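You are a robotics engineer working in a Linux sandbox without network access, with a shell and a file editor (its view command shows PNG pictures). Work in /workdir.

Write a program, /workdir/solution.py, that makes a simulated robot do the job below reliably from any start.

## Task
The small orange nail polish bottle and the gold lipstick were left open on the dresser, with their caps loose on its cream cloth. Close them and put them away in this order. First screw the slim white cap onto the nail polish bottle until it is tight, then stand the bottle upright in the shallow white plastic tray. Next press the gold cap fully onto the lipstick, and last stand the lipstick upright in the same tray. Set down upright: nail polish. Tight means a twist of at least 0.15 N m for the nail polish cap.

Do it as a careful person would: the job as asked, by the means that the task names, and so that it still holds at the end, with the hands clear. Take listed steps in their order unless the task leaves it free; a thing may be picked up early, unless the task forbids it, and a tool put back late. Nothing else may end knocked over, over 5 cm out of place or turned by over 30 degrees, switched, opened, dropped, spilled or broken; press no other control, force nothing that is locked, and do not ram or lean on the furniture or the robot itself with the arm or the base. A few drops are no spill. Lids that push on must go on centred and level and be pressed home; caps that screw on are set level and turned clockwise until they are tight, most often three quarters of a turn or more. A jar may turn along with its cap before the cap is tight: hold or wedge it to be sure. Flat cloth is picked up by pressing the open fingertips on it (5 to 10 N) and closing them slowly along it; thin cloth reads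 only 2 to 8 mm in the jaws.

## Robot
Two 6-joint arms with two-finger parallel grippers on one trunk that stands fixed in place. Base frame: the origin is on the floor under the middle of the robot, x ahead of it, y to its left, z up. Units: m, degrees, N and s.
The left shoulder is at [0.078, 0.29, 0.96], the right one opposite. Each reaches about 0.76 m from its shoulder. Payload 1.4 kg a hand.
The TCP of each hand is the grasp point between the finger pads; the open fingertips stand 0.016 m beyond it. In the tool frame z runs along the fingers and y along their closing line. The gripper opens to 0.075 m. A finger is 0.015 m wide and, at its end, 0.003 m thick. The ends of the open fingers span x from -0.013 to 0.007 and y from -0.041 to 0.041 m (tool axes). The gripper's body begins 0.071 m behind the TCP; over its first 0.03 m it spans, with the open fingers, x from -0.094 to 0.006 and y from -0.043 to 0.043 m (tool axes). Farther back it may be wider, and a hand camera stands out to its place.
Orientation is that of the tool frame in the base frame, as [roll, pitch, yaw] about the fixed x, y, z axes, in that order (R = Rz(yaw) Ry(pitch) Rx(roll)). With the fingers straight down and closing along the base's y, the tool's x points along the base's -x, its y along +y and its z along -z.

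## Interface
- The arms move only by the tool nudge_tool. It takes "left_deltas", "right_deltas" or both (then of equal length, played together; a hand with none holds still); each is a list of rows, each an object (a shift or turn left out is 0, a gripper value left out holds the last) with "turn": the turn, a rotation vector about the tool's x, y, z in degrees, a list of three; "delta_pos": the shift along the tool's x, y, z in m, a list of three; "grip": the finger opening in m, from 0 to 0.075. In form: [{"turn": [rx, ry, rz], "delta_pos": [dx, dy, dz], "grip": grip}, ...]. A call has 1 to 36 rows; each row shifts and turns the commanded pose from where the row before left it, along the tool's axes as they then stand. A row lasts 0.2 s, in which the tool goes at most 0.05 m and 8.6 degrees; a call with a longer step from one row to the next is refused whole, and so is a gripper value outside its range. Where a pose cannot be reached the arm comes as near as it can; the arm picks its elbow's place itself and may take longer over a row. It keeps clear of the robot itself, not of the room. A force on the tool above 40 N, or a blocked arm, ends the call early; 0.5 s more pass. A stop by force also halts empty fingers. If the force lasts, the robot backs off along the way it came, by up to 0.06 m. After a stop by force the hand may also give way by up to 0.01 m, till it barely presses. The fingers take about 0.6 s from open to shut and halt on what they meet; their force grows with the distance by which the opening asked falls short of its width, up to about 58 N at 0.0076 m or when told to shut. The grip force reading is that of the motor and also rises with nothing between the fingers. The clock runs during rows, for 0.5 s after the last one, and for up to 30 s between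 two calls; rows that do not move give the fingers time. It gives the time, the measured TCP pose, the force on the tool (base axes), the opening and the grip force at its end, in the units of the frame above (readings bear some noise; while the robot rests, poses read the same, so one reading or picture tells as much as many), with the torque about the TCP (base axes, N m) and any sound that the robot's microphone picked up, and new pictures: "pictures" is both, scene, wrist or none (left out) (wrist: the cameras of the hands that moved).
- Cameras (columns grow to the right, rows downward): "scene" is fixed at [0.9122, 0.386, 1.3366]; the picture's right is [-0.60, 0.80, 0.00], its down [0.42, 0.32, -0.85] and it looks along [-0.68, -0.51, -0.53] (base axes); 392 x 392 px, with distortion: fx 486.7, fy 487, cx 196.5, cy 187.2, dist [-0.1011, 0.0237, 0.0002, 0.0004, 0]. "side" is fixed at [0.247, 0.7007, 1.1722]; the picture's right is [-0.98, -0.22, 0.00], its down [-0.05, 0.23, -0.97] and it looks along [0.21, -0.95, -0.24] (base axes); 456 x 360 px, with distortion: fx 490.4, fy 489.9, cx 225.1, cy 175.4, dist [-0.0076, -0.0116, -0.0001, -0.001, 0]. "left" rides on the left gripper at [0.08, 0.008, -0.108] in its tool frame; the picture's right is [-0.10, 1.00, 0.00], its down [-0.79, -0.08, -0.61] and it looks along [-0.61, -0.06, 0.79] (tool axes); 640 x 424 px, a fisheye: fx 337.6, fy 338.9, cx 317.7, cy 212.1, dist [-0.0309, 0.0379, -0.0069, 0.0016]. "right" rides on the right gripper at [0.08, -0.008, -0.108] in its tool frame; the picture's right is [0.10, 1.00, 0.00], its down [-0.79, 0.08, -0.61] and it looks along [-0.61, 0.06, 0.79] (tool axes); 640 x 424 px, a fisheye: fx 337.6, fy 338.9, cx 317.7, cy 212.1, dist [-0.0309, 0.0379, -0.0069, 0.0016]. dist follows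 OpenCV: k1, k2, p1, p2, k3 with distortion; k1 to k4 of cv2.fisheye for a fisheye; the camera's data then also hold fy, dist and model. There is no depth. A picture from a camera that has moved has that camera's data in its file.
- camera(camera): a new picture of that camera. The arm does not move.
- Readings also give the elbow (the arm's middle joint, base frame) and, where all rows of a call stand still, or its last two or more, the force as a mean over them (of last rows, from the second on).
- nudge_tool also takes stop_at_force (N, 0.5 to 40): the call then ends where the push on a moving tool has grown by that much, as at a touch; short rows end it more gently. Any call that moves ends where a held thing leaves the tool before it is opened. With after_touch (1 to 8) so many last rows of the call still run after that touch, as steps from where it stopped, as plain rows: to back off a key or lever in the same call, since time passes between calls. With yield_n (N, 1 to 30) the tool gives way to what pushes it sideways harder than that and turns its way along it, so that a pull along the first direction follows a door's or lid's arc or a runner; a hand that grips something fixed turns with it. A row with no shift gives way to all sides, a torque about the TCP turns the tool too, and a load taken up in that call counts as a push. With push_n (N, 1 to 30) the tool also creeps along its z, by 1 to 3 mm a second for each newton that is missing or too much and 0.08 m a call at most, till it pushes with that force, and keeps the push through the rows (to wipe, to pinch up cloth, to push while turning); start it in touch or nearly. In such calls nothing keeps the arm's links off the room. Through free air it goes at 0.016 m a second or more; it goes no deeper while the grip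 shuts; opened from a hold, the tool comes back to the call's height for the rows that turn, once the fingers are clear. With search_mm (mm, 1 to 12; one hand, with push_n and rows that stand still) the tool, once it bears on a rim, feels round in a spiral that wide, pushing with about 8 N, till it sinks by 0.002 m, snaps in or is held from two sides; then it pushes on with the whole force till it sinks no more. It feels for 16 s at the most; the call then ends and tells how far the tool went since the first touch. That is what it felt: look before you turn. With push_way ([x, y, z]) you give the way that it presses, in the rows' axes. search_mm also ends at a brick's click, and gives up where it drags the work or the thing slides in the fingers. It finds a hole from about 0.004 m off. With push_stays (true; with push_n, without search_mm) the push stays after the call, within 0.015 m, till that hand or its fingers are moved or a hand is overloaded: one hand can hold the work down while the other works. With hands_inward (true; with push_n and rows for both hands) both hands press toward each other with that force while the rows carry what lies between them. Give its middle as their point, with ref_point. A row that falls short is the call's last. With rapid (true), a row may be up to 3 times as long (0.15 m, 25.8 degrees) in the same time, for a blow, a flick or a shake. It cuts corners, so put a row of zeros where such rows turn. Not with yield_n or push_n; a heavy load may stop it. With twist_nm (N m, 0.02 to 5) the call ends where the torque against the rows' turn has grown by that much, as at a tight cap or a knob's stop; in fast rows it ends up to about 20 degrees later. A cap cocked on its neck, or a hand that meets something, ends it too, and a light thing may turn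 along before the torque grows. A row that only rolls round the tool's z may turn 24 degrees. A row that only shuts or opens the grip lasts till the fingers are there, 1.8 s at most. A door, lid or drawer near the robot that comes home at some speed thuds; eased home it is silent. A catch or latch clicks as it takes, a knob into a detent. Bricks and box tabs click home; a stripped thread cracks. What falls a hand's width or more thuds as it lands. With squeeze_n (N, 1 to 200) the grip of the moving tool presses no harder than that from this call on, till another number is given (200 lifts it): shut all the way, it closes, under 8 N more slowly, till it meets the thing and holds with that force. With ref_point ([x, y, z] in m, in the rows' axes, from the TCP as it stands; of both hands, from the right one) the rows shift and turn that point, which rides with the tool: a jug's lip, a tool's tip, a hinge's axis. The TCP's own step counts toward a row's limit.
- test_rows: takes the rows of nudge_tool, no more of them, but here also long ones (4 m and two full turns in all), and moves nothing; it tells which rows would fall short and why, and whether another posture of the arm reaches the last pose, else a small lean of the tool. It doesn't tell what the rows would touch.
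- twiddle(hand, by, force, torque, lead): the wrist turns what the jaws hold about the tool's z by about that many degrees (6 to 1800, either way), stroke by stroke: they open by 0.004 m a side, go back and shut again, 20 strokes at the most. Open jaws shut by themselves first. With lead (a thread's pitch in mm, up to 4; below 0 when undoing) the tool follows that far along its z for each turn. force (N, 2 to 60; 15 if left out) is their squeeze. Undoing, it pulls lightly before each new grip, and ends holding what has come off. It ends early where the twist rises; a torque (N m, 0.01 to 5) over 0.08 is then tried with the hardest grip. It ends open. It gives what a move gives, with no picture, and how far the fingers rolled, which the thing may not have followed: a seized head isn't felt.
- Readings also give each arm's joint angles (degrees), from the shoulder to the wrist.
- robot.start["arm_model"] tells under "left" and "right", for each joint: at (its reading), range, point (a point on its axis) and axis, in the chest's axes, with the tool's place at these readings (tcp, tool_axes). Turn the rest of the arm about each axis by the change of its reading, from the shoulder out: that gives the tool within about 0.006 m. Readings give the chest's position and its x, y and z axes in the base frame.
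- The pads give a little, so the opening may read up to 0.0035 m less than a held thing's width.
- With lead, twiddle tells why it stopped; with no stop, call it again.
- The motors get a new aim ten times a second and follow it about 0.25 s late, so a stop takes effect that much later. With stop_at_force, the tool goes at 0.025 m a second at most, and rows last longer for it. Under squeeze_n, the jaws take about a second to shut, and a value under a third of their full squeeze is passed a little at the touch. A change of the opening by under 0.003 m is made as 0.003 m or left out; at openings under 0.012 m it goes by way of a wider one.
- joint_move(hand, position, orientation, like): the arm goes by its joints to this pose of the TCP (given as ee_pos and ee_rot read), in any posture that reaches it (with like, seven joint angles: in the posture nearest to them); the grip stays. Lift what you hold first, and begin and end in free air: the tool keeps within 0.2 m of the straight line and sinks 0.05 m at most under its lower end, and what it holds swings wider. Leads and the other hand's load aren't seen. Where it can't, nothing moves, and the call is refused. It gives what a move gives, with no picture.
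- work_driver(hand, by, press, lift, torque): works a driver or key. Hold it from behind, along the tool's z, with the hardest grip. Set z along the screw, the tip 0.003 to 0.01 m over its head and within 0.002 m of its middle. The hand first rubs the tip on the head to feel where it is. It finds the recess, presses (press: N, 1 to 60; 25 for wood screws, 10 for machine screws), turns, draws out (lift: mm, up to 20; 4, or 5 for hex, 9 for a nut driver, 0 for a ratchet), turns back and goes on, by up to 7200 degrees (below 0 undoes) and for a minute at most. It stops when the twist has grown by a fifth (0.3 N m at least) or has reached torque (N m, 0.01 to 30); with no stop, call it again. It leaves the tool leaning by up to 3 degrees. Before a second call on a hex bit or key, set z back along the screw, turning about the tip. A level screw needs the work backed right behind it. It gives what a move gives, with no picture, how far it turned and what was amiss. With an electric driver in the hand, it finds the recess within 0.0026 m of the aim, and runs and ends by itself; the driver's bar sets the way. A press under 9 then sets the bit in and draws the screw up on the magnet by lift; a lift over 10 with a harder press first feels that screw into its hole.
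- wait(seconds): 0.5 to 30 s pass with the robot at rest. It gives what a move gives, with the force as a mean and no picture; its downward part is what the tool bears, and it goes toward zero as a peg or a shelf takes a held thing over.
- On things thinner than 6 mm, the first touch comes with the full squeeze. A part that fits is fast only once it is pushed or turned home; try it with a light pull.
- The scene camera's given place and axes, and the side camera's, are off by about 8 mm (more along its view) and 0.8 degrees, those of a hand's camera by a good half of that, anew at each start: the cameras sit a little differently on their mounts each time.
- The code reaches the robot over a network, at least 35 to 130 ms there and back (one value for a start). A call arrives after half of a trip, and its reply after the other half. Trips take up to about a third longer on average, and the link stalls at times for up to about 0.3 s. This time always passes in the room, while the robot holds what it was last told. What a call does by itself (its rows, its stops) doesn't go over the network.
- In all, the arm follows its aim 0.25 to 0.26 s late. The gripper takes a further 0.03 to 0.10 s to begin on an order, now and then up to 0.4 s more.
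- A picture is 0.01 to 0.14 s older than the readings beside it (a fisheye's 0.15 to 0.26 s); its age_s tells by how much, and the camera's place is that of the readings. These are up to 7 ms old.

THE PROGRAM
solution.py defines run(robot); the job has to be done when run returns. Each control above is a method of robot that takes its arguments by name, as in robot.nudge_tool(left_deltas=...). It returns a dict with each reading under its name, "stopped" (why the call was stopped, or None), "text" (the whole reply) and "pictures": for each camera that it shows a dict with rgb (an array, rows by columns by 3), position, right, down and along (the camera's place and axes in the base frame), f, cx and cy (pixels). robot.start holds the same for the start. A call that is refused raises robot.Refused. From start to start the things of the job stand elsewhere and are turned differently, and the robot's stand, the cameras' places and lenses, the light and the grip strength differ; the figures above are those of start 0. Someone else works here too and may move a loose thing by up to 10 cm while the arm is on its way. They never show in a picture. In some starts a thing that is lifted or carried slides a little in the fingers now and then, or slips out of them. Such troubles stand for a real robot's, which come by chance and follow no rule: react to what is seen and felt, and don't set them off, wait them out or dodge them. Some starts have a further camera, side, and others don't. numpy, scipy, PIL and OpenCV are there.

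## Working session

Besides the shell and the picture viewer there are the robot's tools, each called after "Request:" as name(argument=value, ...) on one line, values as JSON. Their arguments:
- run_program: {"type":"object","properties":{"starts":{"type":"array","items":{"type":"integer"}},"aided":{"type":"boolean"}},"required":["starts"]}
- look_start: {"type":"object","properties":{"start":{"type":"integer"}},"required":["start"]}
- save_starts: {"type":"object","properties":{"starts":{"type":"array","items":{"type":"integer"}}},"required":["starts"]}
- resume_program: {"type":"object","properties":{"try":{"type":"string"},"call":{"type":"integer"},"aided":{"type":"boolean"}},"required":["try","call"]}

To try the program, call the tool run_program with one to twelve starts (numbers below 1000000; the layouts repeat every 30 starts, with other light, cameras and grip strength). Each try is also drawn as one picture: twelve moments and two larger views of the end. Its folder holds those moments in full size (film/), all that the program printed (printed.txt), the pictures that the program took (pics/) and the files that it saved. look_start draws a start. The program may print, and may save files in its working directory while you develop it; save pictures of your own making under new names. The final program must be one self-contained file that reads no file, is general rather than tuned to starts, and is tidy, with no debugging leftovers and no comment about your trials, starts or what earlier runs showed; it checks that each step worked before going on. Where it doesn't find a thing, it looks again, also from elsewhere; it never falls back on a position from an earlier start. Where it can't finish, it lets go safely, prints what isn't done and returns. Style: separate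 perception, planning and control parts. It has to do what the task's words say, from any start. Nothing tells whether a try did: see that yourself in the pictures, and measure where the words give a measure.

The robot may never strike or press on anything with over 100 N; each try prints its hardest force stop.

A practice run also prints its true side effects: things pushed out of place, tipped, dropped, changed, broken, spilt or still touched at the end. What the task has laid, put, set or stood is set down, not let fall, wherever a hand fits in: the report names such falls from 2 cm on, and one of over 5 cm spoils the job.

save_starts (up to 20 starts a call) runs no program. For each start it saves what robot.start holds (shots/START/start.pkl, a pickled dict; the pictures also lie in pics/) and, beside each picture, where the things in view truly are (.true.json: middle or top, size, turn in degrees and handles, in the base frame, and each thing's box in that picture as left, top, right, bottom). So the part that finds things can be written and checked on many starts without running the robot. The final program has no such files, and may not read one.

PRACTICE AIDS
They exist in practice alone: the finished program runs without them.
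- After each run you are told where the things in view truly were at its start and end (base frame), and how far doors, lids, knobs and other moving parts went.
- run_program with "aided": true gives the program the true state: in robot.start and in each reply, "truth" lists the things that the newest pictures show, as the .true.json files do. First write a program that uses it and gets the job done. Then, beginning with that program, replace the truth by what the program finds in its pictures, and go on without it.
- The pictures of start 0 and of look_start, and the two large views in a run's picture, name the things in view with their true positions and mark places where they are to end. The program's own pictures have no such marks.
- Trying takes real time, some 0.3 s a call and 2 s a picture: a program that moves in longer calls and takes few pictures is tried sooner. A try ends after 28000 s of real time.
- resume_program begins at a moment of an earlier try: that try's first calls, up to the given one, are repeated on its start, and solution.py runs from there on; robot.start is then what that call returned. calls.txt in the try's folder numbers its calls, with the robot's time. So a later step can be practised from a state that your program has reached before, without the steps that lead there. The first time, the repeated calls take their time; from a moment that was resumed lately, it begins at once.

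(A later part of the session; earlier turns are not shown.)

Request:
run_program(starts=[340,341,342,343,344,345,346,347,348,349])

```text
start 340: the program ran to its end; ended at 358 s after 243 calls; force stops 0; side effects: none; picture: runs/051_start340/film.png
truly, at the start (base frame, m): nail polish middle [0.493, 0.047, 0.824], turned 39.0 degrees; pod tray top [0.4, -0.107, 0.806], turned 50.0 degrees; lipstick middle [0.556, -0.039, 0.835], turned -54.0 degrees; pod tray middle [0.4, -0.107, 0.819], turned 50.0 degrees; music box winding key middle [0.417, -0.209, 0.842], turned to -0.0 degrees (shut 0.0, open 360.0); music box swan middle [0.492, -0.235, 0.915], turned to 0.1 degrees (shut 0.0, open 360.0); music box middle [0.493, -0.237, 0.835], turned -110.0 degrees; nail polish cap middle [0.576, 0.136, 0.818], turned -40.0 degrees; lipstick cap middle [0.653, 0.072, 0.824], turned -40.0 degrees; silk flower basket middle [0.616, -0.23, 0.961], turned -40.0 degrees
truly, at the end (base frame, m): nail polish middle [0.38, -0.139, 0.828], turned 61.0 degrees; pod tray top [0.4, -0.107, 0.806], turned 50.0 degrees; lipstick middle [0.425, -0.082, 0.839], turned -65.0 degrees; nail polish cap middle [0.38, -0.139, 0.859], turned 66.0 degrees; music box winding key middle [0.417, -0.209, 0.842], turned to 0.0 degrees (shut 0.0, open 360.0); lipstick cap middle [0.425, -0.082, 0.855], turned -64.0 degrees; pod tray middle [0.4, -0.107, 0.819], turned 50.0 degrees; music box swan middle [0.492, -0.235, 0.915], turned to 0.1 degrees (shut 0.0, open 360.0); music box middle [0.494, -0.237, 0.835], turned -110.0 degrees; silk flower basket middle [0.617, -0.23, 0.961], turned -40.0 degrees
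truly, parts that move: music box winding key turns from 0 (shut) to 360 (open) degrees: -0 at the start, -0 to -0 on the way, 0 at the end; music box swan turns from 0 (shut) to 360 (open) degrees: 0.1 at the start, 0.1 to 0.1 on the way, 0.1 at the end; dresser lamp knob turns from 0 (shut) to 90 (open) degrees: 0 at the start, 0 to 0 on the way, 0 at the end; dresser top right drawer slides from 0 (shut) to 349 (open) mm: 0 at the start, 0 to 0 on the way, 0 at the end
Done.

start 341: the program ran to its end; ended at 360 s after 250 calls; force stops 0; side effects: none; picture: runs/051_start341/film.png
truly, at the start (base frame, m): nail polish middle [0.522, 0.093, 0.824], turned -176.0 degrees; pod tray top [0.393, -0.036, 0.806], turned 48.0 degrees; lipstick middle [0.574, 0.015, 0.835], turned -42.0 degrees; music box winding key middle [0.406, -0.139, 0.842], turned to -0.0 degrees (shut 0.0, open 360.0); music box swan middle [0.48, -0.168, 0.915], turned to 0.1 degrees (shut 0.0, open 360.0); music box middle [0.481, -0.17, 0.835], turned -112.0 degrees; pod tray middle [0.393, -0.036, 0.819], turned 48.0 degrees; silk flower basket middle [0.604, -0.168, 0.961], turned -42.0 degrees; nail polish cap middle [0.579, 0.2, 0.818], turned -42.0 degrees; lipstick cap middle [0.653, 0.133, 0.824], turned -42.0 degrees
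truly, at the end (base frame, m): nail polish middle [0.369, -0.065, 0.828], turned -167.0 degrees; lipstick middle [0.421, -0.013, 0.839], turned -53.0 degrees; nail polish cap middle [0.369, -0.065, 0.859], turned 50.0 degrees; music box winding key middle [0.406, -0.139, 0.842], turned to 0.0 degrees (shut 0.0, open 360.0); music box swan middle [0.48, -0.168, 0.915], turned to 0.1 degrees (shut 0.0, open 360.0); pod tray middle [0.393, -0.036, 0.819], turned 48.0 degrees; lipstick cap middle [0.421, -0.013, 0.855], turned -66.0 degrees; music box middle [0.481, -0.17, 0.835], turned -112.0 degrees; silk flower basket middle [0.604, -0.168, 0.961], turned -42.0 degrees
truly, parts that move: music box winding key turns from 0 (shut) to 360 (open) degrees: -0 at the start, -0 to -0 on the way, 0 at the end; music box swan turns from 0 (shut) to 360 (open) degrees: 0.1 at the start, 0.1 to 0.1 on the way, 0.1 at the end; dresser lamp knob turns from 0 (shut) to 90 (open) degrees: 0 at the start, 0 to 0 on the way, 0 at the end; dresser top right drawer slides from 0 (shut) to 349 (open) mm: 0 at the start, 0 to 0 on the way, 0 at the end
Done.

start 342: the program ran to its end; ended at 398 s after 271 calls; force stops 0; side effects: none; picture: runs/051_start342/film.png
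truly, at the start (base frame, m): nail polish middle [0.475, -0.058, 0.824], turned 153.0 degrees; pod tray top [0.384, -0.169, 0.806], turned 40.0 degrees; lipstick middle [0.571, -0.143, 0.835], turned -50.0 degrees; music box swan middle [0.452, -0.311, 0.915], turned to 0.1 degrees (shut 0.0, open 360.0); music box winding key middle [0.383, -0.272, 0.842], turned to -0.0 degrees (shut 0.0, open 360.0); pod tray middle [0.384, -0.169, 0.819], turned 40.0 degrees; music box middle [0.453, -0.313, 0.835], turned -120.0 degrees; silk flower basket middle [0.575, -0.329, 0.961], turned -50.0 degrees; nail polish cap middle [0.602, 0.039, 0.818], turned -50.0 degrees; dresser lamp middle [0.749, -0.197, 1.031], turned -140.0 degrees
truly, at the end (base frame, m): nail polish middle [0.358, -0.195, 0.828], turned 163.0 degrees; pod tray top [0.384, -0.169, 0.806], turned 40.0 degrees; lipstick middle [0.415, -0.149, 0.839], turned -60.0 degrees; nail polish cap middle [0.358, -0.195, 0.859], turned 37.0 degrees; music box winding key middle [0.383, -0.272, 0.842], turned to 0.0 degrees (shut 0.0, open 360.0); lipstick cap middle [0.415, -0.149, 0.855], turned -72.0 degrees; pod tray middle [0.384, -0.169, 0.819], turned 40.0 degrees; music box swan middle [0.452, -0.311, 0.915], turned to 0.1 degrees (shut 0.0, open 360.0); music box middle [0.453, -0.313, 0.835], turned -120.0 degrees; silk flower basket middle [0.575, -0.329, 0.961], turned -50.0 degrees
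truly, parts that move: music box swan turns from 0 (shut) to 360 (open) degrees: 0.1 at the start, 0.1 to 0.1 on the way, 0.1 at the end; music box winding key turns from 0 (shut) to 360 (open) degrees: -0 at the start, -0 to -0 on the way, 0 at the end; dresser lamp knob turns from 0 (shut) to 90 (open) degrees: 0 at the start, 0 to 0 on the way, 0 at the end; dresser top right drawer slides from 0 (shut) to 349 (open) mm: 0 at the start, 0 to 0 on the way, 0 at the end; dresser top left drawer slides from 0 (shut) to 349 (open) mm: 0 at the start, 0 to 0 on the way, 0 at the end
Done.

start 343: the program ran to its end; ended at 365 s after 245 calls; force stops 0; side effects: none; picture: runs/051_start343/film.png
truly, at the start (base frame, m): nail polish middle [0.459, -0.013, 0.824], turned -129.0 degrees; pod tray top [0.398, -0.118, 0.806], turned 45.0 degrees; lipstick middle [0.582, -0.077, 0.835], turned -45.0 degrees; music box winding key middle [0.406, -0.222, 0.842], turned to -0.0 degrees (shut 0.0, open 360.0); music box swan middle [0.478, -0.255, 0.915], turned to 0.1 degrees (shut 0.0, open 360.0); pod tray middle [0.398, -0.118, 0.819], turned 45.0 degrees; music box middle [0.479, -0.256, 0.835], turned -115.0 degrees; silk flower basket middle [0.602, -0.262, 0.961], turned -45.0 degrees; nail polish cap middle [0.597, 0.107, 0.818], turned -45.0 degrees
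truly, at the end (base frame, m): nail polish middle [0.374, -0.146, 0.828], turned -85.0 degrees; pod tray top [0.398, -0.118, 0.806], turned 45.0 degrees; lipstick middle [0.425, -0.096, 0.839], turned -58.0 degrees; nail polish cap middle [0.374, -0.146, 0.859], turned 78.0 degrees; music box winding key middle [0.406, -0.222, 0.842], turned to 0.0 degrees (shut 0.0, open 360.0); lipstick cap middle [0.425, -0.096, 0.855], turned -68.0 degrees; pod tray middle [0.398, -0.118, 0.819], turned 45.0 degrees; music box swan middle [0.478, -0.255, 0.915], turned to 0.1 degrees (shut 0.0, open 360.0); music box middle [0.479, -0.257, 0.835], turned -115.0 degrees; silk flower basket middle [0.602, -0.262, 0.961], turned -45.0 degrees
truly, parts that move: music box winding key turns from 0 (shut) to 360 (open) degrees: -0 at the start, -0 to -0 on the way, 0 at the end; music box swan turns from 0 (shut) to 360 (open) degrees: 0.1 at the start, 0.1 to 0.1 on the way, 0.1 at the end; dresser lamp knob turns from 0 (shut) to 90 (open) degrees: 0 at the start, 0 to 0 on the way, 0 at the end; dresser top right drawer slides from 0 (shut) to 349 (open) mm: 0 at the start, 0 to 0 on the way, 0 at the end; dresser top left drawer slides from 0 (shut) to 349 (open) mm: 0 at the start, 0 to 0 on the way, 0 at the end
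Done.

start 344: the program ran to its end; ended at 417 s after 281 calls; force stops 0; side effects: none; picture: runs/051_start344/film.png
truly, at the start (base frame, m): nail polish middle [0.54, -0.01, 0.824], turned 135.0 degrees; pod tray top [0.412, -0.126, 0.806], turned 44.0 degrees; lipstick middle [0.597, -0.089, 0.835], turned -46.0 degrees; pod tray middle [0.412, -0.126, 0.819], turned 44.0 degrees; music box winding key middle [0.418, -0.23, 0.842], turned to -0.0 degrees (shut 0.0, open 360.0); music box swan middle [0.489, -0.264, 0.915], turned to 0.1 degrees (shut 0.0, open 360.0); music box middle [0.49, -0.266, 0.835], turned -116.0 degrees; nail polish cap middle [0.616, 0.095, 0.818], turned -46.0 degrees
truly, at the end (base frame, m): nail polish middle [0.39, -0.155, 0.828], turned 147.0 degrees; pod tray top [0.412, -0.127, 0.806], turned 44.0 degrees; lipstick middle [0.441, -0.106, 0.839], turned -57.0 degrees; nail polish cap middle [0.39, -0.155, 0.859], turned 43.0 degrees; music box winding key middle [0.418, -0.23, 0.842], turned to 0.0 degrees (shut 0.0, open 360.0); lipstick cap middle [0.441, -0.106, 0.855], turned -68.0 degrees; pod tray middle [0.412, -0.127, 0.819], turned 44.0 degrees; music box swan middle [0.489, -0.264, 0.915], turned to 0.1 degrees (shut 0.0, open 360.0); music box middle [0.49, -0.266, 0.835], turned -116.0 degrees; silk flower basket middle [0.613, -0.274, 0.961], turned -46.0 degrees
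truly, parts that move: music box winding key turns from 0 (shut) to 360 (open) degrees: -0 at the start, -0 to -0 on the way, 0 at the end; music box swan turns from 0 (shut) to 360 (open) degrees: 0.1 at the start, 0.1 to 0.1 on the way, 0.1 at the end; dresser lamp knob turns from 0 (shut) to 90 (open) degrees: 0 at the start, 0 to 0 on the way, 0 at the end; dresser top right drawer slides from 0 (shut) to 349 (open) mm: 0 at the start, 0 to 0 on the way, 0 at the end; dresser top left drawer slides from 0 (shut) to 349 (open) mm: 0 at the start, 0 to 0 on the way, 0 at the end
Done.

start 345: the program ran to its end; ended at 464 s after 307 calls; force stops 0; side effects: none; picture: runs/051_start345/film.png
truly, at the start (base frame, m): nail polish middle [0.483, 0.072, 0.824], turned 8.0 degrees; pod tray top [0.423, -0.043, 0.806], turned 47.0 degrees; lipstick middle [0.605, 0.007, 0.835], turned -43.0 degrees; music box winding key middle [0.434, -0.146, 0.842], turned to -0.0 degrees (shut 0.0, open 360.0); pod tray middle [0.423, -0.043, 0.819], turned 47.0 degrees; music box swan middle [0.508, -0.175, 0.915], turned to 0.1 degrees (shut 0.0, open 360.0); music box middle [0.509, -0.177, 0.835], turned -113.0 degrees; nail polish cap middle [0.612, 0.191, 0.818], turned -43.0 degrees; lipstick cap middle [0.685, 0.123, 0.824], turned -43.0 degrees; silk flower basket middle [0.632, -0.177, 0.961], turned -43.0 degrees
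truly, at the end (base frame, m): nail polish middle [0.396, -0.067, 0.828], turned 23.0 degrees; pod tray top [0.423, -0.043, 0.806], turned 47.0 degrees; lipstick middle [0.448, -0.021, 0.839], turned -57.0 degrees; nail polish cap middle [0.396, -0.067, 0.859], turned 43.0 degrees; music box winding key middle [0.434, -0.146, 0.842], turned to 0.0 degrees (shut 0.0, open 360.0); music box swan middle [0.508, -0.175, 0.915], turned to 0.1 degrees (shut 0.0, open 360.0); pod tray middle [0.423, -0.043, 0.819], turned 47.0 degrees; lipstick cap middle [0.448, -0.021, 0.855], turned -67.0 degrees; music box middle [0.509, -0.177, 0.835], turned -113.0 degrees; silk flower basket middle [0.632, -0.177, 0.961], turned -43.0 degrees
truly, parts that move: music box winding key turns from 0 (shut) to 360 (open) degrees: -0 at the start, -0 to -0 on the way, 0 at the end; music box swan turns from 0 (shut) to 360 (open) degrees: 0.1 at the start, 0.1 to 0.1 on the way, 0.1 at the end; dresser lamp knob turns from 0 (shut) to 90 (open) degrees: 0 at the start, 0 to 0 on the way, 0 at the end; dresser top right drawer slides from 0 (shut) to 349 (open) mm: 0 at the start, 0 to 0 on the way, 0 at the end; dresser top left drawer slides from 0 (shut) to 349 (open) mm: 0 at the start, 0 to 0 on the way, 0 at the end; dresser middle right drawer slides from 0 (shut) to 349 (open) mm: 0 at the start, 0 to 0 on the way, 0 at the end
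Done.

start 346: the program ran to its end; ended at 396 s after 263 calls; force stops 0; side effects: none; picture: runs/051_start346/film.png
truly, at the start (base frame, m): nail polish middle [0.467, 0.05, 0.824], turned 105.0 degrees; pod tray top [0.362, -0.075, 0.806], turned -145.0 degrees; lipstick middle [0.568, -0.029, 0.835], turned -50.0 degrees; music box winding key middle [0.381, -0.16, 0.842], turned to -0.0 degrees (shut 0.0, open 360.0); music box swan middle [0.451, -0.199, 0.915], turned to 0.1 degrees (shut 0.0, open 360.0); pod tray middle [0.362, -0.075, 0.819], turned -145.0 degrees; music box middle [0.452, -0.2, 0.835], turned -120.0 degrees; nail polish cap middle [0.597, 0.153, 0.818], turned -50.0 degrees; silk flower basket middle [0.574, -0.215, 0.961], turned -50.0 degrees; lipstick cap middle [0.662, 0.077, 0.824], turned -50.0 degrees
truly, at the end (base frame, m): nail polish middle [0.335, -0.095, 0.828], turned 133.0 degrees; pod tray top [0.362, -0.075, 0.806], turned -145.0 degrees; lipstick middle [0.39, -0.058, 0.839], turned -63.0 degrees; nail polish cap middle [0.335, -0.095, 0.859], turned 62.0 degrees; music box winding key middle [0.381, -0.16, 0.842], turned to 0.0 degrees (shut 0.0, open 360.0); lipstick cap middle [0.39, -0.058, 0.855], turned -76.0 degrees; music box swan middle [0.451, -0.199, 0.915], turned to 0.1 degrees (shut 0.0, open 360.0); pod tray middle [0.362, -0.075, 0.819], turned -145.0 degrees; music box middle [0.452, -0.2, 0.835], turned -120.0 degrees; silk flower basket middle [0.574, -0.215, 0.961], turned -50.0 degrees
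truly, parts that move: music box winding key turns from 0 (shut) to 360 (open) degrees: -0 at the start, -0 to -0 on the way, 0 at the end; music box swan turns from 0 (shut) to 360 (open) degrees: 0.1 at the start, 0.1 to 0.1 on the way, 0.1 at the end; dresser lamp knob turns from 0 (shut) to 90 (open) degrees: 0 at the start, 0 to 0 on the way, 0 at the end; dresser top right drawer slides from 0 (shut) to 349 (open) mm: 0 at the start, 0 to 0 on the way, 0 at the end; dresser middle right drawer slides from 0 (shut) to 349 (open) mm: 0 at the start, 0 to 0 on the way, 0 at the end
Done.

start 347: the program ran to its end; ended at 351 s after 239 calls; force stops 0; side effects: none; picture: runs/051_start347/film.png
truly, at the start (base frame, m): nail polish middle [0.452, -0.013, 0.824], turned 83.0 degrees; pod tray top [0.365, -0.112, 0.806], turned 39.0 degrees; lipstick middle [0.553, -0.09, 0.835], turned -51.0 degrees; music box swan middle [0.43, -0.256, 0.915], turned to 0.1 degrees (shut 0.0, open 360.0); music box winding key middle [0.362, -0.216, 0.842], turned to -0.0 degrees (shut 0.0, open 360.0); pod tray middle [0.365, -0.112, 0.819], turned 39.0 degrees; music box middle [0.431, -0.258, 0.835], turned -121.0 degrees; silk flower basket middle [0.553, -0.276, 0.961], turned -51.0 degrees; nail polish cap middle [0.586, 0.092, 0.818], turned -51.0 degrees; lipstick cap middle [0.649, 0.014, 0.824], turned -51.0 degrees
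truly, at the end (base frame, m): nail polish middle [0.336, -0.132, 0.828], turned 100.0 degrees; pod tray top [0.365, -0.112, 0.806], turned 39.0 degrees; lipstick middle [0.393, -0.092, 0.839], turned -62.0 degrees; nail polish cap middle [0.336, -0.132, 0.859], turned 40.0 degrees; music box winding key middle [0.362, -0.216, 0.842], turned to -0.0 degrees (shut 0.0, open 360.0); music box swan middle [0.43, -0.256, 0.915], turned to 0.1 degrees (shut 0.0, open 360.0); lipstick cap middle [0.393, -0.092, 0.855], turned -74.0 degrees; pod tray middle [0.365, -0.112, 0.819], turned 39.0 degrees; music box middle [0.431, -0.258, 0.835], turned -121.0 degrees; silk flower basket middle [0.553, -0.276, 0.961], turned -51.0 degrees
truly, parts that move: music box swan turns from 0 (shut) to 360 (open) degrees: 0.1 at the start, 0.1 to 0.1 on the way, 0.1 at the end; music box winding key turns from 0 (shut) to 360 (open) degrees: -0 at the start, -0 to -0 on the way, -0 at the end; dresser lamp knob turns from 0 (shut) to 90 (open) degrees: 0 at the start, 0 to 0 on the way, 0 at the end; dresser top right drawer slides from 0 (shut) to 349 (open) mm: 0 at the start, 0 to 0 on the way, 0 at the end
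Done.

start 348: the program ran to its end; ended at 369 s after 241 calls; force stops 0; side effects: none; picture: runs/051_start348/film.png
truly, at the start (base frame, m): nail polish middle [0.521, 0.032, 0.824], turned 122.0 degrees; pod tray top [0.406, -0.097, 0.806], turned 44.0 degrees; lipstick middle [0.551, -0.058, 0.835], turned -14.0 degrees; music box winding key middle [0.412, -0.2, 0.842], turned to -0.0 degrees (shut 0.0, open 360.0); music box swan middle [0.484, -0.234, 0.915], turned to 0.1 degrees (shut 0.0, open 360.0); pod tray middle [0.406, -0.097, 0.819], turned 44.0 degrees; music box middle [0.485, -0.236, 0.835], turned -116.0 degrees; nail polish cap middle [0.609, 0.125, 0.818], turned -46.0 degrees; silk flower basket middle [0.608, -0.243, 0.961], turned -46.0 degrees; lipstick cap middle [0.678, 0.053, 0.824], turned -46.0 degrees
truly, at the end (base frame, m): nail polish middle [0.38, -0.123, 0.828], turned 124.0 degrees; pod tray top [0.406, -0.097, 0.806], turned 44.0 degrees; lipstick middle [0.434, -0.077, 0.839], turned -23.0 degrees; nail polish cap middle [0.38, -0.123, 0.859], turned 40.0 degrees; music box winding key middle [0.412, -0.201, 0.842], turned to -0.0 degrees (shut 0.0, open 360.0); music box swan middle [0.484, -0.234, 0.915], turned to 0.1 degrees (shut 0.0, open 360.0); lipstick cap middle [0.434, -0.077, 0.855], turned -68.0 degrees; pod tray middle [0.406, -0.097, 0.819], turned 44.0 degrees; music box middle [0.485, -0.236, 0.835], turned -116.0 degrees; silk flower basket middle [0.608, -0.243, 0.961], turned -46.0 degrees
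truly, parts that move: music box winding key turns from 0 (shut) to 360 (open) degrees: -0 at the start, -0 to -0 on the way, -0 at the end; music box swan turns from 0 (shut) to 360 (open) degrees: 0.1 at the start, 0.1 to 0.1 on the way, 0.1 at the end; dresser lamp knob turns from 0 (shut) to 90 (open) degrees: 0 at the start, 0 to 0 on the way, 0 at the end; dresser top right drawer slides from 0 (shut) to 349 (open) mm: 0 at the start, 0 to 0 on the way, 0 at the end
Done.

start 349: the program ran to its end; ended at 348 s after 241 calls; force stops 0; side effects: none; picture: runs/051_start349/film.png
truly, at the start (base frame, m): nail polish middle [0.472, 0.039, 0.824], turned -82.0 degrees; pod tray top [0.403, -0.075, 0.806], turned 43.0 degrees; lipstick middle [0.583, -0.015, 0.835], turned -55.0 degrees; music box winding key middle [0.408, -0.179, 0.842], turned to -0.0 degrees (shut 0.0, open 360.0); pod tray middle [0.403, -0.075, 0.819], turned 43.0 degrees; music box swan middle [0.479, -0.213, 0.915], turned to 0.1 degrees (shut 0.0, open 360.0); music box middle [0.48, -0.215, 0.835], turned -117.0 degrees; nail polish cap middle [0.609, 0.145, 0.818], turned -47.0 degrees; silk flower basket middle [0.603, -0.224, 0.961], turned -47.0 degrees
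truly, at the end (base frame, m): nail polish middle [0.378, -0.1, 0.828], turned -63.0 degrees; pod tray top [0.403, -0.075, 0.806], turned 43.0 degrees; lipstick middle [0.432, -0.053, 0.839], turned -67.0 degrees; nail polish cap middle [0.378, -0.1, 0.859], turned 53.0 degrees; music box winding key middle [0.408, -0.179, 0.842], turned to -0.0 degrees (shut 0.0, open 360.0); music box swan middle [0.479, -0.213, 0.915], turned to 0.1 degrees (shut 0.0, open 360.0); pod tray middle [0.403, -0.075, 0.819], turned 43.0 degrees; lipstick cap middle [0.432, -0.053, 0.855], turned -70.0 degrees; music box middle [0.48, -0.215, 0.835], turned -117.0 degrees; silk flower basket middle [0.603, -0.224, 0.961], turned -47.0 degrees
truly, parts that move: music box winding key turns from 0 (shut) to 360 (open) degrees: -0 at the start, -0 to -0 on the way, -0 at the end; music box swan turns from 0 (shut) to 360 (open) degrees: 0.1 at the start, 0.1 to 0.1 on the way, 0.1 at the end; dresser lamp knob turns from 0 (shut) to 90 (open) degrees: 0 at the start, 0 to 0 on the way, 0 at the end; dresser top right drawer slides from 0 (shut) to 349 (open) mm: 0 at the start, 0 to 0 on the way, 0 at the end; dresser top left drawer slides from 0 (shut) to 349 (open) mm: 0 at the start, 0 to 0 on the way, 0 at the end
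Done.
```

Request:
run_program(starts=[350,351,352,353,354,355,356,357,358,359])

```text
start 350: the program ran to its end; ended at 426 s after 298 calls; force stops 0; side effects: none; picture: runs/052_start350/film.png
truly, at the start (base frame, m): nail polish middle [0.465, 0.028, 0.824], turned 36.0 degrees; pod tray top [0.372, -0.116, 0.806], turned 45.0 degrees; lipstick middle [0.541, -0.058, 0.835], turned -77.0 degrees; music box winding key middle [0.379, -0.219, 0.842], turned to -0.0 degrees (shut 0.0, open 360.0); music box swan middle [0.451, -0.253, 0.915], turned to 0.1 degrees (shut 0.0, open 360.0); pod tray middle [0.372, -0.116, 0.819], turned 45.0 degrees; music box middle [0.453, -0.254, 0.835], turned -115.0 degrees; silk flower basket middle [0.576, -0.26, 0.961], turned -45.0 degrees; nail polish cap middle [0.572, 0.108, 0.818], turned -45.0 degrees; lipstick cap middle [0.642, 0.037, 0.824], turned -45.0 degrees; dresser lamp middle [0.739, -0.114, 1.031], turned -135.0 degrees; dresser lamp knob middle [0.692, -0.066, 0.82], turned to 0.0 degrees (shut 0.0, open 90.0)
truly, at the end (base frame, m): nail polish middle [0.345, -0.145, 0.828], turned 52.0 degrees; pod tray top [0.372, -0.116, 0.806], turned 44.0 degrees; lipstick middle [0.402, -0.094, 0.839], turned -101.0 degrees; nail polish cap middle [0.345, -0.145, 0.859], turned 46.0 degrees; music box winding key middle [0.379, -0.219, 0.842], turned to 0.0 degrees (shut 0.0, open 360.0); music box swan middle [0.451, -0.252, 0.915], turned to 0.1 degrees (shut 0.0, open 360.0); lipstick cap middle [0.402, -0.094, 0.855], turned -71.0 degrees; pod tray middle [0.372, -0.116, 0.819], turned 44.0 degrees; music box middle [0.452, -0.254, 0.835], turned -115.0 degrees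; silk flower basket middle [0.575, -0.26, 0.961], turned -46.0 degrees
truly, parts that move: music box winding key turns from 0 (shut) to 360 (open) degrees: -0 at the start, -0 to -0 on the way, 0 at the end; music box swan turns from 0 (shut) to 360 (open) degrees: 0.1 at the start, 0.1 to 0.1 on the way, 0.1 at the end; dresser lamp knob turns from 0 (shut) to 90 (open) degrees: 0 at the start, 0 to 0 on the way, 0 at the end; dresser top right drawer slides from 0 (shut) to 349 (open) mm: 0 at the start, 0 to 0 on the way, 0 at the end; dresser top left drawer slides from 0 (shut) to 349 (open) mm: 0 at the start, 0 to 0 on the way, 0 at the end
Done.

start 351: the program ran to its end; ended at 451 s after 312 calls; force stops 0; side effects: none; picture: runs/052_start351/film.png
truly, at the start (base frame, m): nail polish middle [0.579, 0.066, 0.824], turned 121.0 degrees; pod tray top [0.459, -0.06, 0.806], turned 48.0 degrees; lipstick middle [0.64, -0.007, 0.835], turned -42.0 degrees; music box winding key middle [0.473, -0.163, 0.842], turned to -0.0 degrees (shut 0.0, open 360.0); pod tray middle [0.459, -0.06, 0.819], turned 48.0 degrees; music box swan middle [0.547, -0.191, 0.915], turned to 0.1 degrees (shut 0.0, open 360.0); music box middle [0.549, -0.193, 0.835], turned -112.0 degrees; nail polish cap middle [0.644, 0.177, 0.818], turned -42.0 degrees
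truly, at the end (base frame, m): nail polish middle [0.445, -0.092, 0.828], turned 134.0 degrees; pod tray top [0.46, -0.061, 0.806], turned 48.0 degrees; lipstick middle [0.49, -0.034, 0.839], turned -52.0 degrees; nail polish cap middle [0.445, -0.092, 0.859], turned 54.0 degrees; music box winding key middle [0.473, -0.163, 0.842], turned to -0.0 degrees (shut 0.0, open 360.0); music box swan middle [0.548, -0.191, 0.915], turned to 0.1 degrees (shut 0.0, open 360.0); pod tray middle [0.46, -0.061, 0.819], turned 48.0 degrees; lipstick cap middle [0.49, -0.034, 0.855], turned -58.0 degrees; music box middle [0.549, -0.193, 0.835], turned -112.0 degrees
truly, parts that move: music box winding key turns from 0 (shut) to 360 (open) degrees: -0 at the start, -0 to -0 on the way, -0 at the end; music box swan turns from 0 (shut) to 360 (open) degrees: 0.1 at the start, 0.1 to 0.1 on the way, 0.1 at the end; dresser lamp knob turns from 0 (shut) to 90 (open) degrees: 0 at the start, 0 to 0 on the way, 0 at the end; dresser top right drawer slides from 0 (shut) to 349 (open) mm: 0 at the start, 0 to 0 on the way, 0 at the end
Done.

start 352: the program ran to its end; ended at 354 s after 236 calls; force stops 0; side effects: none; picture: runs/052_start352/film.png
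truly, at the start (base frame, m): nail polish middle [0.488, 0.12, 0.824], turned -47.0 degrees; pod tray top [0.39, -0.028, 0.806], turned 49.0 degrees; lipstick middle [0.537, 0.031, 0.835], turned 101.0 degrees; music box winding key middle [0.406, -0.131, 0.842], turned to -0.0 degrees (shut 0.0, open 360.0); music box swan middle [0.48, -0.158, 0.915], turned to 0.1 degrees (shut 0.0, open 360.0); music box middle [0.482, -0.159, 0.835], turned -111.0 degrees; pod tray middle [0.39, -0.028, 0.819], turned 49.0 degrees; silk flower basket middle [0.605, -0.155, 0.961], turned -41.0 degrees; nail polish cap middle [0.57, 0.213, 0.818], turned -41.0 degrees; lipstick cap middle [0.646, 0.147, 0.824], turned -41.0 degrees
truly, at the end (base frame, m): nail polish middle [0.366, -0.056, 0.828], turned -29.0 degrees; pod tray top [0.39, -0.028, 0.806], turned 49.0 degrees; lipstick middle [0.415, -0.003, 0.839], turned 90.0 degrees; nail polish cap middle [0.366, -0.056, 0.859], turned 61.0 degrees; music box winding key middle [0.406, -0.131, 0.842], turned to -0.0 degrees (shut 0.0, open 360.0); music box swan middle [0.48, -0.158, 0.915], turned to 0.1 degrees (shut 0.0, open 360.0); music box middle [0.482, -0.159, 0.835], turned -111.0 degrees; pod tray middle [0.39, -0.028, 0.819], turned 49.0 degrees; lipstick cap middle [0.415, -0.003, 0.855], turned -66.0 degrees; silk flower basket middle [0.605, -0.155, 0.961], turned -41.0 degrees
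truly, parts that move: music box winding key turns from 0 (shut) to 360 (open) degrees: -0 at the start, -0 to -0 on the way, -0 at the end; music box swan turns from 0 (shut) to 360 (open) degrees: 0.1 at the start, 0.1 to 0.1 on the way, 0.1 at the end; dresser lamp knob turns from 0 (shut) to 90 (open) degrees: 0 at the start, 0 to 0 on the way, 0 at the end; dresser top right drawer slides from 0 (shut) to 349 (open) mm: 0 at the start, 0 to 0 on the way, 0 at the end
Done.

start 353: the program ran to its end; ended at 334 s after 226 calls; force stops 0; side effects: none; picture: runs/052_start353/film.png
truly, at the start (base frame, m): nail polish middle [0.566, 0.075, 0.824], turned -108.0 degrees; pod tray top [0.403, -0.089, 0.806], turned 41.0 degrees; lipstick middle [0.555, -0.012, 0.835], turned -34.0 degrees; pod tray middle [0.403, -0.089, 0.819], turned 41.0 degrees; music box winding key middle [0.452, -0.163, 0.842], turned to -0.0 degrees (shut 0.0, open 360.0); music box swan middle [0.525, -0.194, 0.915], turned to 0.1 degrees (shut 0.0, open 360.0); music box middle [0.526, -0.196, 0.835], turned -114.0 degrees; nail polish cap middle [0.636, 0.17, 0.818], turned -44.0 degrees
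truly, at the end (base frame, m): nail polish middle [0.378, -0.112, 0.828], turned -105.0 degrees; lipstick middle [0.431, -0.07, 0.839], turned -47.0 degrees; nail polish cap middle [0.378, -0.112, 0.859], turned 44.0 degrees; music box winding key middle [0.452, -0.163, 0.842], turned to -0.0 degrees (shut 0.0, open 360.0); lipstick cap middle [0.431, -0.07, 0.855], turned -72.0 degrees; pod tray middle [0.403, -0.089, 0.819], turned 41.0 degrees; music box swan middle [0.525, -0.194, 0.915], turned to 0.1 degrees (shut 0.0, open 360.0); music box middle [0.526, -0.196, 0.835], turned -114.0 degrees
truly, parts that move: music box winding key turns from 0 (shut) to 360 (open) degrees: -0 at the start, -0 to -0 on the way, -0 at the end; music box swan turns from 0 (shut) to 360 (open) degrees: 0.1 at the start, 0.1 to 0.1 on the way, 0.1 at the end; dresser lamp knob turns from 0 (shut) to 90 (open) degrees: 0 at the start, 0 to 0 on the way, 0 at the end; dresser top right drawer slides from 0 (shut) to 349 (open) mm: 0 at the start, 0 to 0 on the way, 0 at the end
Done.

start 354: the program ran to its end; ended at 352 s after 235 calls; force stops 0; side effects: none; picture: runs/052_start354/film.png
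truly, at the start (base frame, m): nail polish middle [0.504, 0.029, 0.824], turned 106.0 degrees; pod tray top [0.345, -0.136, 0.806], turned -134.0 degrees; lipstick middle [0.57, -0.054, 0.835], turned -46.0 degrees; music box winding key middle [0.39, -0.196, 0.842], turned to -0.0 degrees (shut 0.0, open 360.0); music box swan middle [0.462, -0.23, 0.915], turned to 0.1 degrees (shut 0.0, open 360.0); pod tray middle [0.345, -0.136, 0.819], turned -134.0 degrees; music box middle [0.463, -0.232, 0.835], turned -116.0 degrees; silk flower basket middle [0.586, -0.24, 0.961], turned -46.0 degrees; nail polish cap middle [0.588, 0.129, 0.818], turned -46.0 degrees
truly, at the end (base frame, m): nail polish middle [0.322, -0.166, 0.828], turned 124.0 degrees; pod tray top [0.345, -0.136, 0.806], turned -134.0 degrees; lipstick middle [0.372, -0.114, 0.839], turned -65.0 degrees; nail polish cap middle [0.322, -0.166, 0.859], turned 54.0 degrees; lipstick cap middle [0.372, -0.114, 0.855], turned -72.0 degrees; music box winding key middle [0.39, -0.196, 0.842], turned to -0.0 degrees (shut 0.0, open 360.0); pod tray middle [0.345, -0.136, 0.819], turned -134.0 degrees; music box swan middle [0.462, -0.23, 0.915], turned to 0.1 degrees (shut 0.0, open 360.0); music box middle [0.463, -0.232, 0.835], turned -116.0 degrees; silk flower basket middle [0.586, -0.24, 0.961], turned -46.0 degrees
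truly, parts that move: music box winding key turns from 0 (shut) to 360 (open) degrees: -0 at the start, -0 to -0 on the way, -0 at the end; music box swan turns from 0 (shut) to 360 (open) degrees: 0.1 at the start, 0.1 to 0.1 on the way, 0.1 at the end; dresser lamp knob turns from 0 (shut) to 90 (open) degrees: 0 at the start, 0 to 0 on the way, 0 at the end; dresser top right drawer slides from 0 (shut) to 349 (open) mm: 0 at the start, 0 to 0 on the way, 0 at the end
Done.

start 355: the program ran to its end; ended at 363 s after 240 calls; force stops 0; side effects: none; picture: runs/052_start355/film.png
truly, at the start (base frame, m): nail polish middle [0.508, 0.062, 0.824], turned -23.0 degrees; pod tray top [0.401, -0.079, 0.806], turned 52.0 degrees; lipstick middle [0.524, -0.049, 0.835], turned -135.0 degrees; music box winding key middle [0.421, -0.18, 0.842], turned to -0.0 degrees (shut 0.0, open 360.0); pod tray middle [0.401, -0.079, 0.819], turned 52.0 degrees; music box swan middle [0.497, -0.204, 0.915], turned to 0.1 degrees (shut 0.0, open 360.0); music box middle [0.499, -0.206, 0.835], turned -108.0 degrees; nail polish cap middle [0.571, 0.17, 0.818], turned -38.0 degrees; lipstick cap middle [0.649, 0.108, 0.824], turned -38.0 degrees; silk flower basket middle [0.621, -0.196, 0.961], turned -38.0 degrees
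truly, at the end (base frame, m): nail polish middle [0.381, -0.11, 0.828], turned -8.0 degrees; pod tray top [0.401, -0.079, 0.806], turned 52.0 degrees; lipstick middle [0.426, -0.052, 0.839], turned -142.0 degrees; nail polish cap middle [0.381, -0.11, 0.859], turned 59.0 degrees; music box winding key middle [0.422, -0.18, 0.842], turned to 0.0 degrees (shut 0.0, open 360.0); music box swan middle [0.497, -0.204, 0.915], turned to 0.1 degrees (shut 0.0, open 360.0); pod tray middle [0.401, -0.079, 0.819], turned 52.0 degrees; lipstick cap middle [0.426, -0.052, 0.855], turned -63.0 degrees; music box middle [0.499, -0.206, 0.835], turned -108.0 degrees
truly, parts that move: music box winding key turns from 0 (shut) to 360 (open) degrees: -0 at the start, -0 to -0 on the way, 0 at the end; music box swan turns from 0 (shut) to 360 (open) degrees: 0.1 at the start, 0.1 to 0.1 on the way, 0.1 at the end; dresser lamp knob turns from 0 (shut) to 90 (open) degrees: 0 at the start, 0 to 0 on the way, 0 at the end; dresser top right drawer slides from 0 (shut) to 349 (open) mm: 0 at the start, 0 to 0 on the way, 0 at the end; dresser top left drawer slides from 0 (shut) to 349 (open) mm: 0 at the start, 0 to 0 on the way, 0 at the end
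Done.

start 356: the program ran to its end; ended at 413 s after 281 calls; force stops 0; side effects: none; picture: runs/052_start356/film.png
truly, at the start (base frame, m): nail polish middle [0.525, -0.048, 0.824], turned 103.0 degrees; pod tray top [0.391, -0.161, 0.806], turned 42.0 degrees; lipstick middle [0.576, -0.129, 0.835], turned -48.0 degrees; music box swan middle [0.464, -0.301, 0.915], turned to 0.1 degrees (shut 0.0, open 360.0); music box winding key middle [0.393, -0.265, 0.842], turned to -0.0 degrees (shut 0.0, open 360.0); pod tray middle [0.391, -0.161, 0.819], turned 42.0 degrees; music box middle [0.465, -0.303, 0.835], turned -118.0 degrees; silk flower basket middle [0.587, -0.314, 0.961], turned -48.0 degrees; nail polish cap middle [0.6, 0.054, 0.818], turned -48.0 degrees; dresser lamp middle [0.757, -0.175, 1.031], turned -138.0 degrees
truly, at the end (base frame, m): nail polish middle [0.366, -0.19, 0.828], turned 114.0 degrees; pod tray top [0.391, -0.162, 0.806], turned 42.0 degrees; lipstick middle [0.421, -0.139, 0.839], turned -59.0 degrees; nail polish cap middle [0.366, -0.19, 0.859], turned 41.0 degrees; music box winding key middle [0.393, -0.265, 0.842], turned to -0.0 degrees (shut 0.0, open 360.0); lipstick cap middle [0.421, -0.139, 0.855], turned -68.0 degrees; pod tray middle [0.391, -0.162, 0.819], turned 42.0 degrees; music box swan middle [0.464, -0.301, 0.915], turned to 0.1 degrees (shut 0.0, open 360.0); music box middle [0.465, -0.303, 0.835], turned -118.0 degrees; silk flower basket middle [0.587, -0.314, 0.961], turned -48.0 degrees
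truly, parts that move: music box swan turns from 0 (shut) to 360 (open) degrees: 0.1 at the start, 0.1 to 0.1 on the way, 0.1 at the end; music box winding key turns from 0 (shut) to 360 (open) degrees: -0 at the start, -0 to -0 on the way, -0 at the end; dresser lamp knob turns from 0 (shut) to 90 (open) degrees: 0 at the start, 0 to 0 on the way, 0 at the end; dresser top right drawer slides from 0 (shut) to 349 (open) mm: 0 at the start, 0 to 0 on the way, 0 at the end
Done.

start 357: the program ran to its end; ended at 404 s after 267 calls; force stops 0; side effects: none; picture: runs/052_start357/film.png
truly, at the start (base frame, m): nail polish middle [0.499, 0.072, 0.824], turned 12.0 degrees; pod tray top [0.423, -0.046, 0.806], turned 48.0 degrees; lipstick middle [0.604, 0.007, 0.835], turned -42.0 degrees; music box winding key middle [0.437, -0.149, 0.842], turned to -0.0 degrees (shut 0.0, open 360.0); pod tray middle [0.423, -0.046, 0.819], turned 48.0 degrees; music box swan middle [0.511, -0.177, 0.915], turned to 0.1 degrees (shut 0.0, open 360.0); music box middle [0.512, -0.179, 0.835], turned -112.0 degrees; nail polish cap middle [0.608, 0.191, 0.818], turned -42.0 degrees; silk flower basket middle [0.635, -0.176, 0.961], turned -42.0 degrees; lipstick cap middle [0.683, 0.125, 0.824], turned -42.0 degrees
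truly, at the end (base frame, m): nail polish middle [0.397, -0.072, 0.828], turned 23.0 degrees; pod tray top [0.423, -0.046, 0.806], turned 48.0 degrees; lipstick middle [0.451, -0.021, 0.839], turned -53.0 degrees; nail polish cap middle [0.397, -0.072, 0.859], turned 49.0 degrees; music box winding key middle [0.437, -0.149, 0.842], turned to 0.0 degrees (shut 0.0, open 360.0); music box swan middle [0.511, -0.177, 0.915], turned to 0.1 degrees (shut 0.0, open 360.0); pod tray middle [0.423, -0.046, 0.819], turned 48.0 degrees; lipstick cap middle [0.451, -0.021, 0.855], turned -65.0 degrees; music box middle [0.512, -0.179, 0.835], turned -112.0 degrees; silk flower basket middle [0.635, -0.176, 0.961], turned -42.0 degrees
truly, parts that move: music box winding key turns from 0 (shut) to 360 (open) degrees: -0 at the start, -0 to -0 on the way, 0 at the end; music box swan turns from 0 (shut) to 360 (open) degrees: 0.1 at the start, 0.1 to 0.1 on the way, 0.1 at the end; dresser lamp knob turns from 0 (shut) to 90 (open) degrees: 0 at the start, 0 to 0 on the way, 0 at the end; dresser top right drawer slides from 0 (shut) to 349 (open) mm: 0 at the start, 0 to 0 on the way, 0 at the end
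Done.

start 358: the program ran to its end; ended at 324 s after 223 calls; force stops 0; side effects: none; picture: runs/052_start358/film.png
truly, at the start (base frame, m): nail polish middle [0.449, 0.04, 0.824], turned -80.0 degrees; pod tray top [0.367, -0.076, 0.806], turned 47.0 degrees; lipstick middle [0.549, -0.026, 0.835], turned -43.0 degrees; music box winding key middle [0.379, -0.179, 0.842], turned to -0.0 degrees (shut 0.0, open 360.0); pod tray middle [0.367, -0.076, 0.819], turned 47.0 degrees; music box swan middle [0.453, -0.208, 0.915], turned to 0.1 degrees (shut 0.0, open 360.0); music box middle [0.454, -0.21, 0.835], turned -113.0 degrees; nail polish cap middle [0.555, 0.159, 0.818], turned -43.0 degrees; silk flower basket middle [0.577, -0.209, 0.961], turned -43.0 degrees; lipstick cap middle [0.629, 0.091, 0.824], turned -43.0 degrees
truly, at the end (base frame, m): nail polish middle [0.342, -0.103, 0.828], turned -49.0 degrees; pod tray top [0.367, -0.076, 0.806], turned 47.0 degrees; lipstick middle [0.394, -0.054, 0.839], turned -56.0 degrees; nail polish cap middle [0.342, -0.103, 0.859], turned 66.0 degrees; music box winding key middle [0.379, -0.179, 0.842], turned to -0.0 degrees (shut 0.0, open 360.0); music box swan middle [0.453, -0.208, 0.915], turned to 0.1 degrees (shut 0.0, open 360.0); lipstick cap middle [0.394, -0.054, 0.855], turned -68.0 degrees; pod tray middle [0.367, -0.076, 0.819], turned 47.0 degrees; music box middle [0.454, -0.21, 0.835], turned -113.0 degrees; silk flower basket middle [0.577, -0.21, 0.961], turned -43.0 degrees
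truly, parts that move: music box winding key turns from 0 (shut) to 360 (open) degrees: -0 at the start, -0 to -0 on the way, -0 at the end; music box swan turns from 0 (shut) to 360 (open) degrees: 0.1 at the start, 0.1 to 0.1 on the way, 0.1 at the end; dresser lamp knob turns from 0 (shut) to 90 (open) degrees: 0 at the start, 0 to 0 on the way, 0 at the end; dresser top right drawer slides from 0 (shut) to 349 (open) mm: 0 at the start, 0 to 0 on the way, 0 at the end; dresser top left drawer slides from 0 (shut) to 349 (open) mm: 0 at the start, 0 to 0 on the way, 0 at the end
Done.

start 359: the program ran to its end; ended at 408 s after 264 calls; force stops 0; side effects: none; picture: runs/052_start359/film.png
truly, at the start (base frame, m): nail polish middle [0.5, 0.038, 0.824], turned -143.0 degrees; pod tray top [0.386, -0.073, 0.806], turned 41.0 degrees; lipstick middle [0.572, -0.042, 0.835], turned -49.0 degrees; music box winding key middle [0.387, -0.177, 0.842], turned to -0.0 degrees (shut 0.0, open 360.0); pod tray middle [0.386, -0.073, 0.819], turned 41.0 degrees; music box swan middle [0.458, -0.214, 0.915], turned to 0.1 degrees (shut 0.0, open 360.0); music box middle [0.459, -0.216, 0.835], turned -119.0 degrees; silk flower basket middle [0.581, -0.228, 0.961], turned -49.0 degrees; nail polish cap middle [0.598, 0.14, 0.818], turned -49.0 degrees
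truly, at the end (base frame, m): nail polish middle [0.36, -0.099, 0.828], turned -123.0 degrees; pod tray top [0.386, -0.073, 0.806], turned 41.0 degrees; lipstick middle [0.418, -0.056, 0.839], turned -61.0 degrees; nail polish cap middle [0.36, -0.099, 0.859], turned 56.0 degrees; music box winding key middle [0.387, -0.177, 0.842], turned to -0.0 degrees (shut 0.0, open 360.0); music box swan middle [0.458, -0.214, 0.915], turned to 0.1 degrees (shut 0.0, open 360.0); lipstick cap middle [0.418, -0.056, 0.855], turned -72.0 degrees; pod tray middle [0.386, -0.073, 0.819], turned 41.0 degrees; music box middle [0.459, -0.216, 0.835], turned -119.0 degrees; silk flower basket middle [0.581, -0.228, 0.961], turned -49.0 degrees
truly, parts that move: music box winding key turns from 0 (shut) to 360 (open) degrees: -0 at the start, -0 to -0 on the way, -0 at the end; music box swan turns from 0 (shut) to 360 (open) degrees: 0.1 at the start, 0.1 to 0.1 on the way, 0.1 at the end; dresser lamp knob turns from 0 (shut) to 90 (open) degrees: 0 at the start, 0 to 0 on the way, 0 at the end; dresser top right drawer slides from 0 (shut) to 349 (open) mm: 0 at the start, 0 to 0 on the way, 0 at the end
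Done.
```

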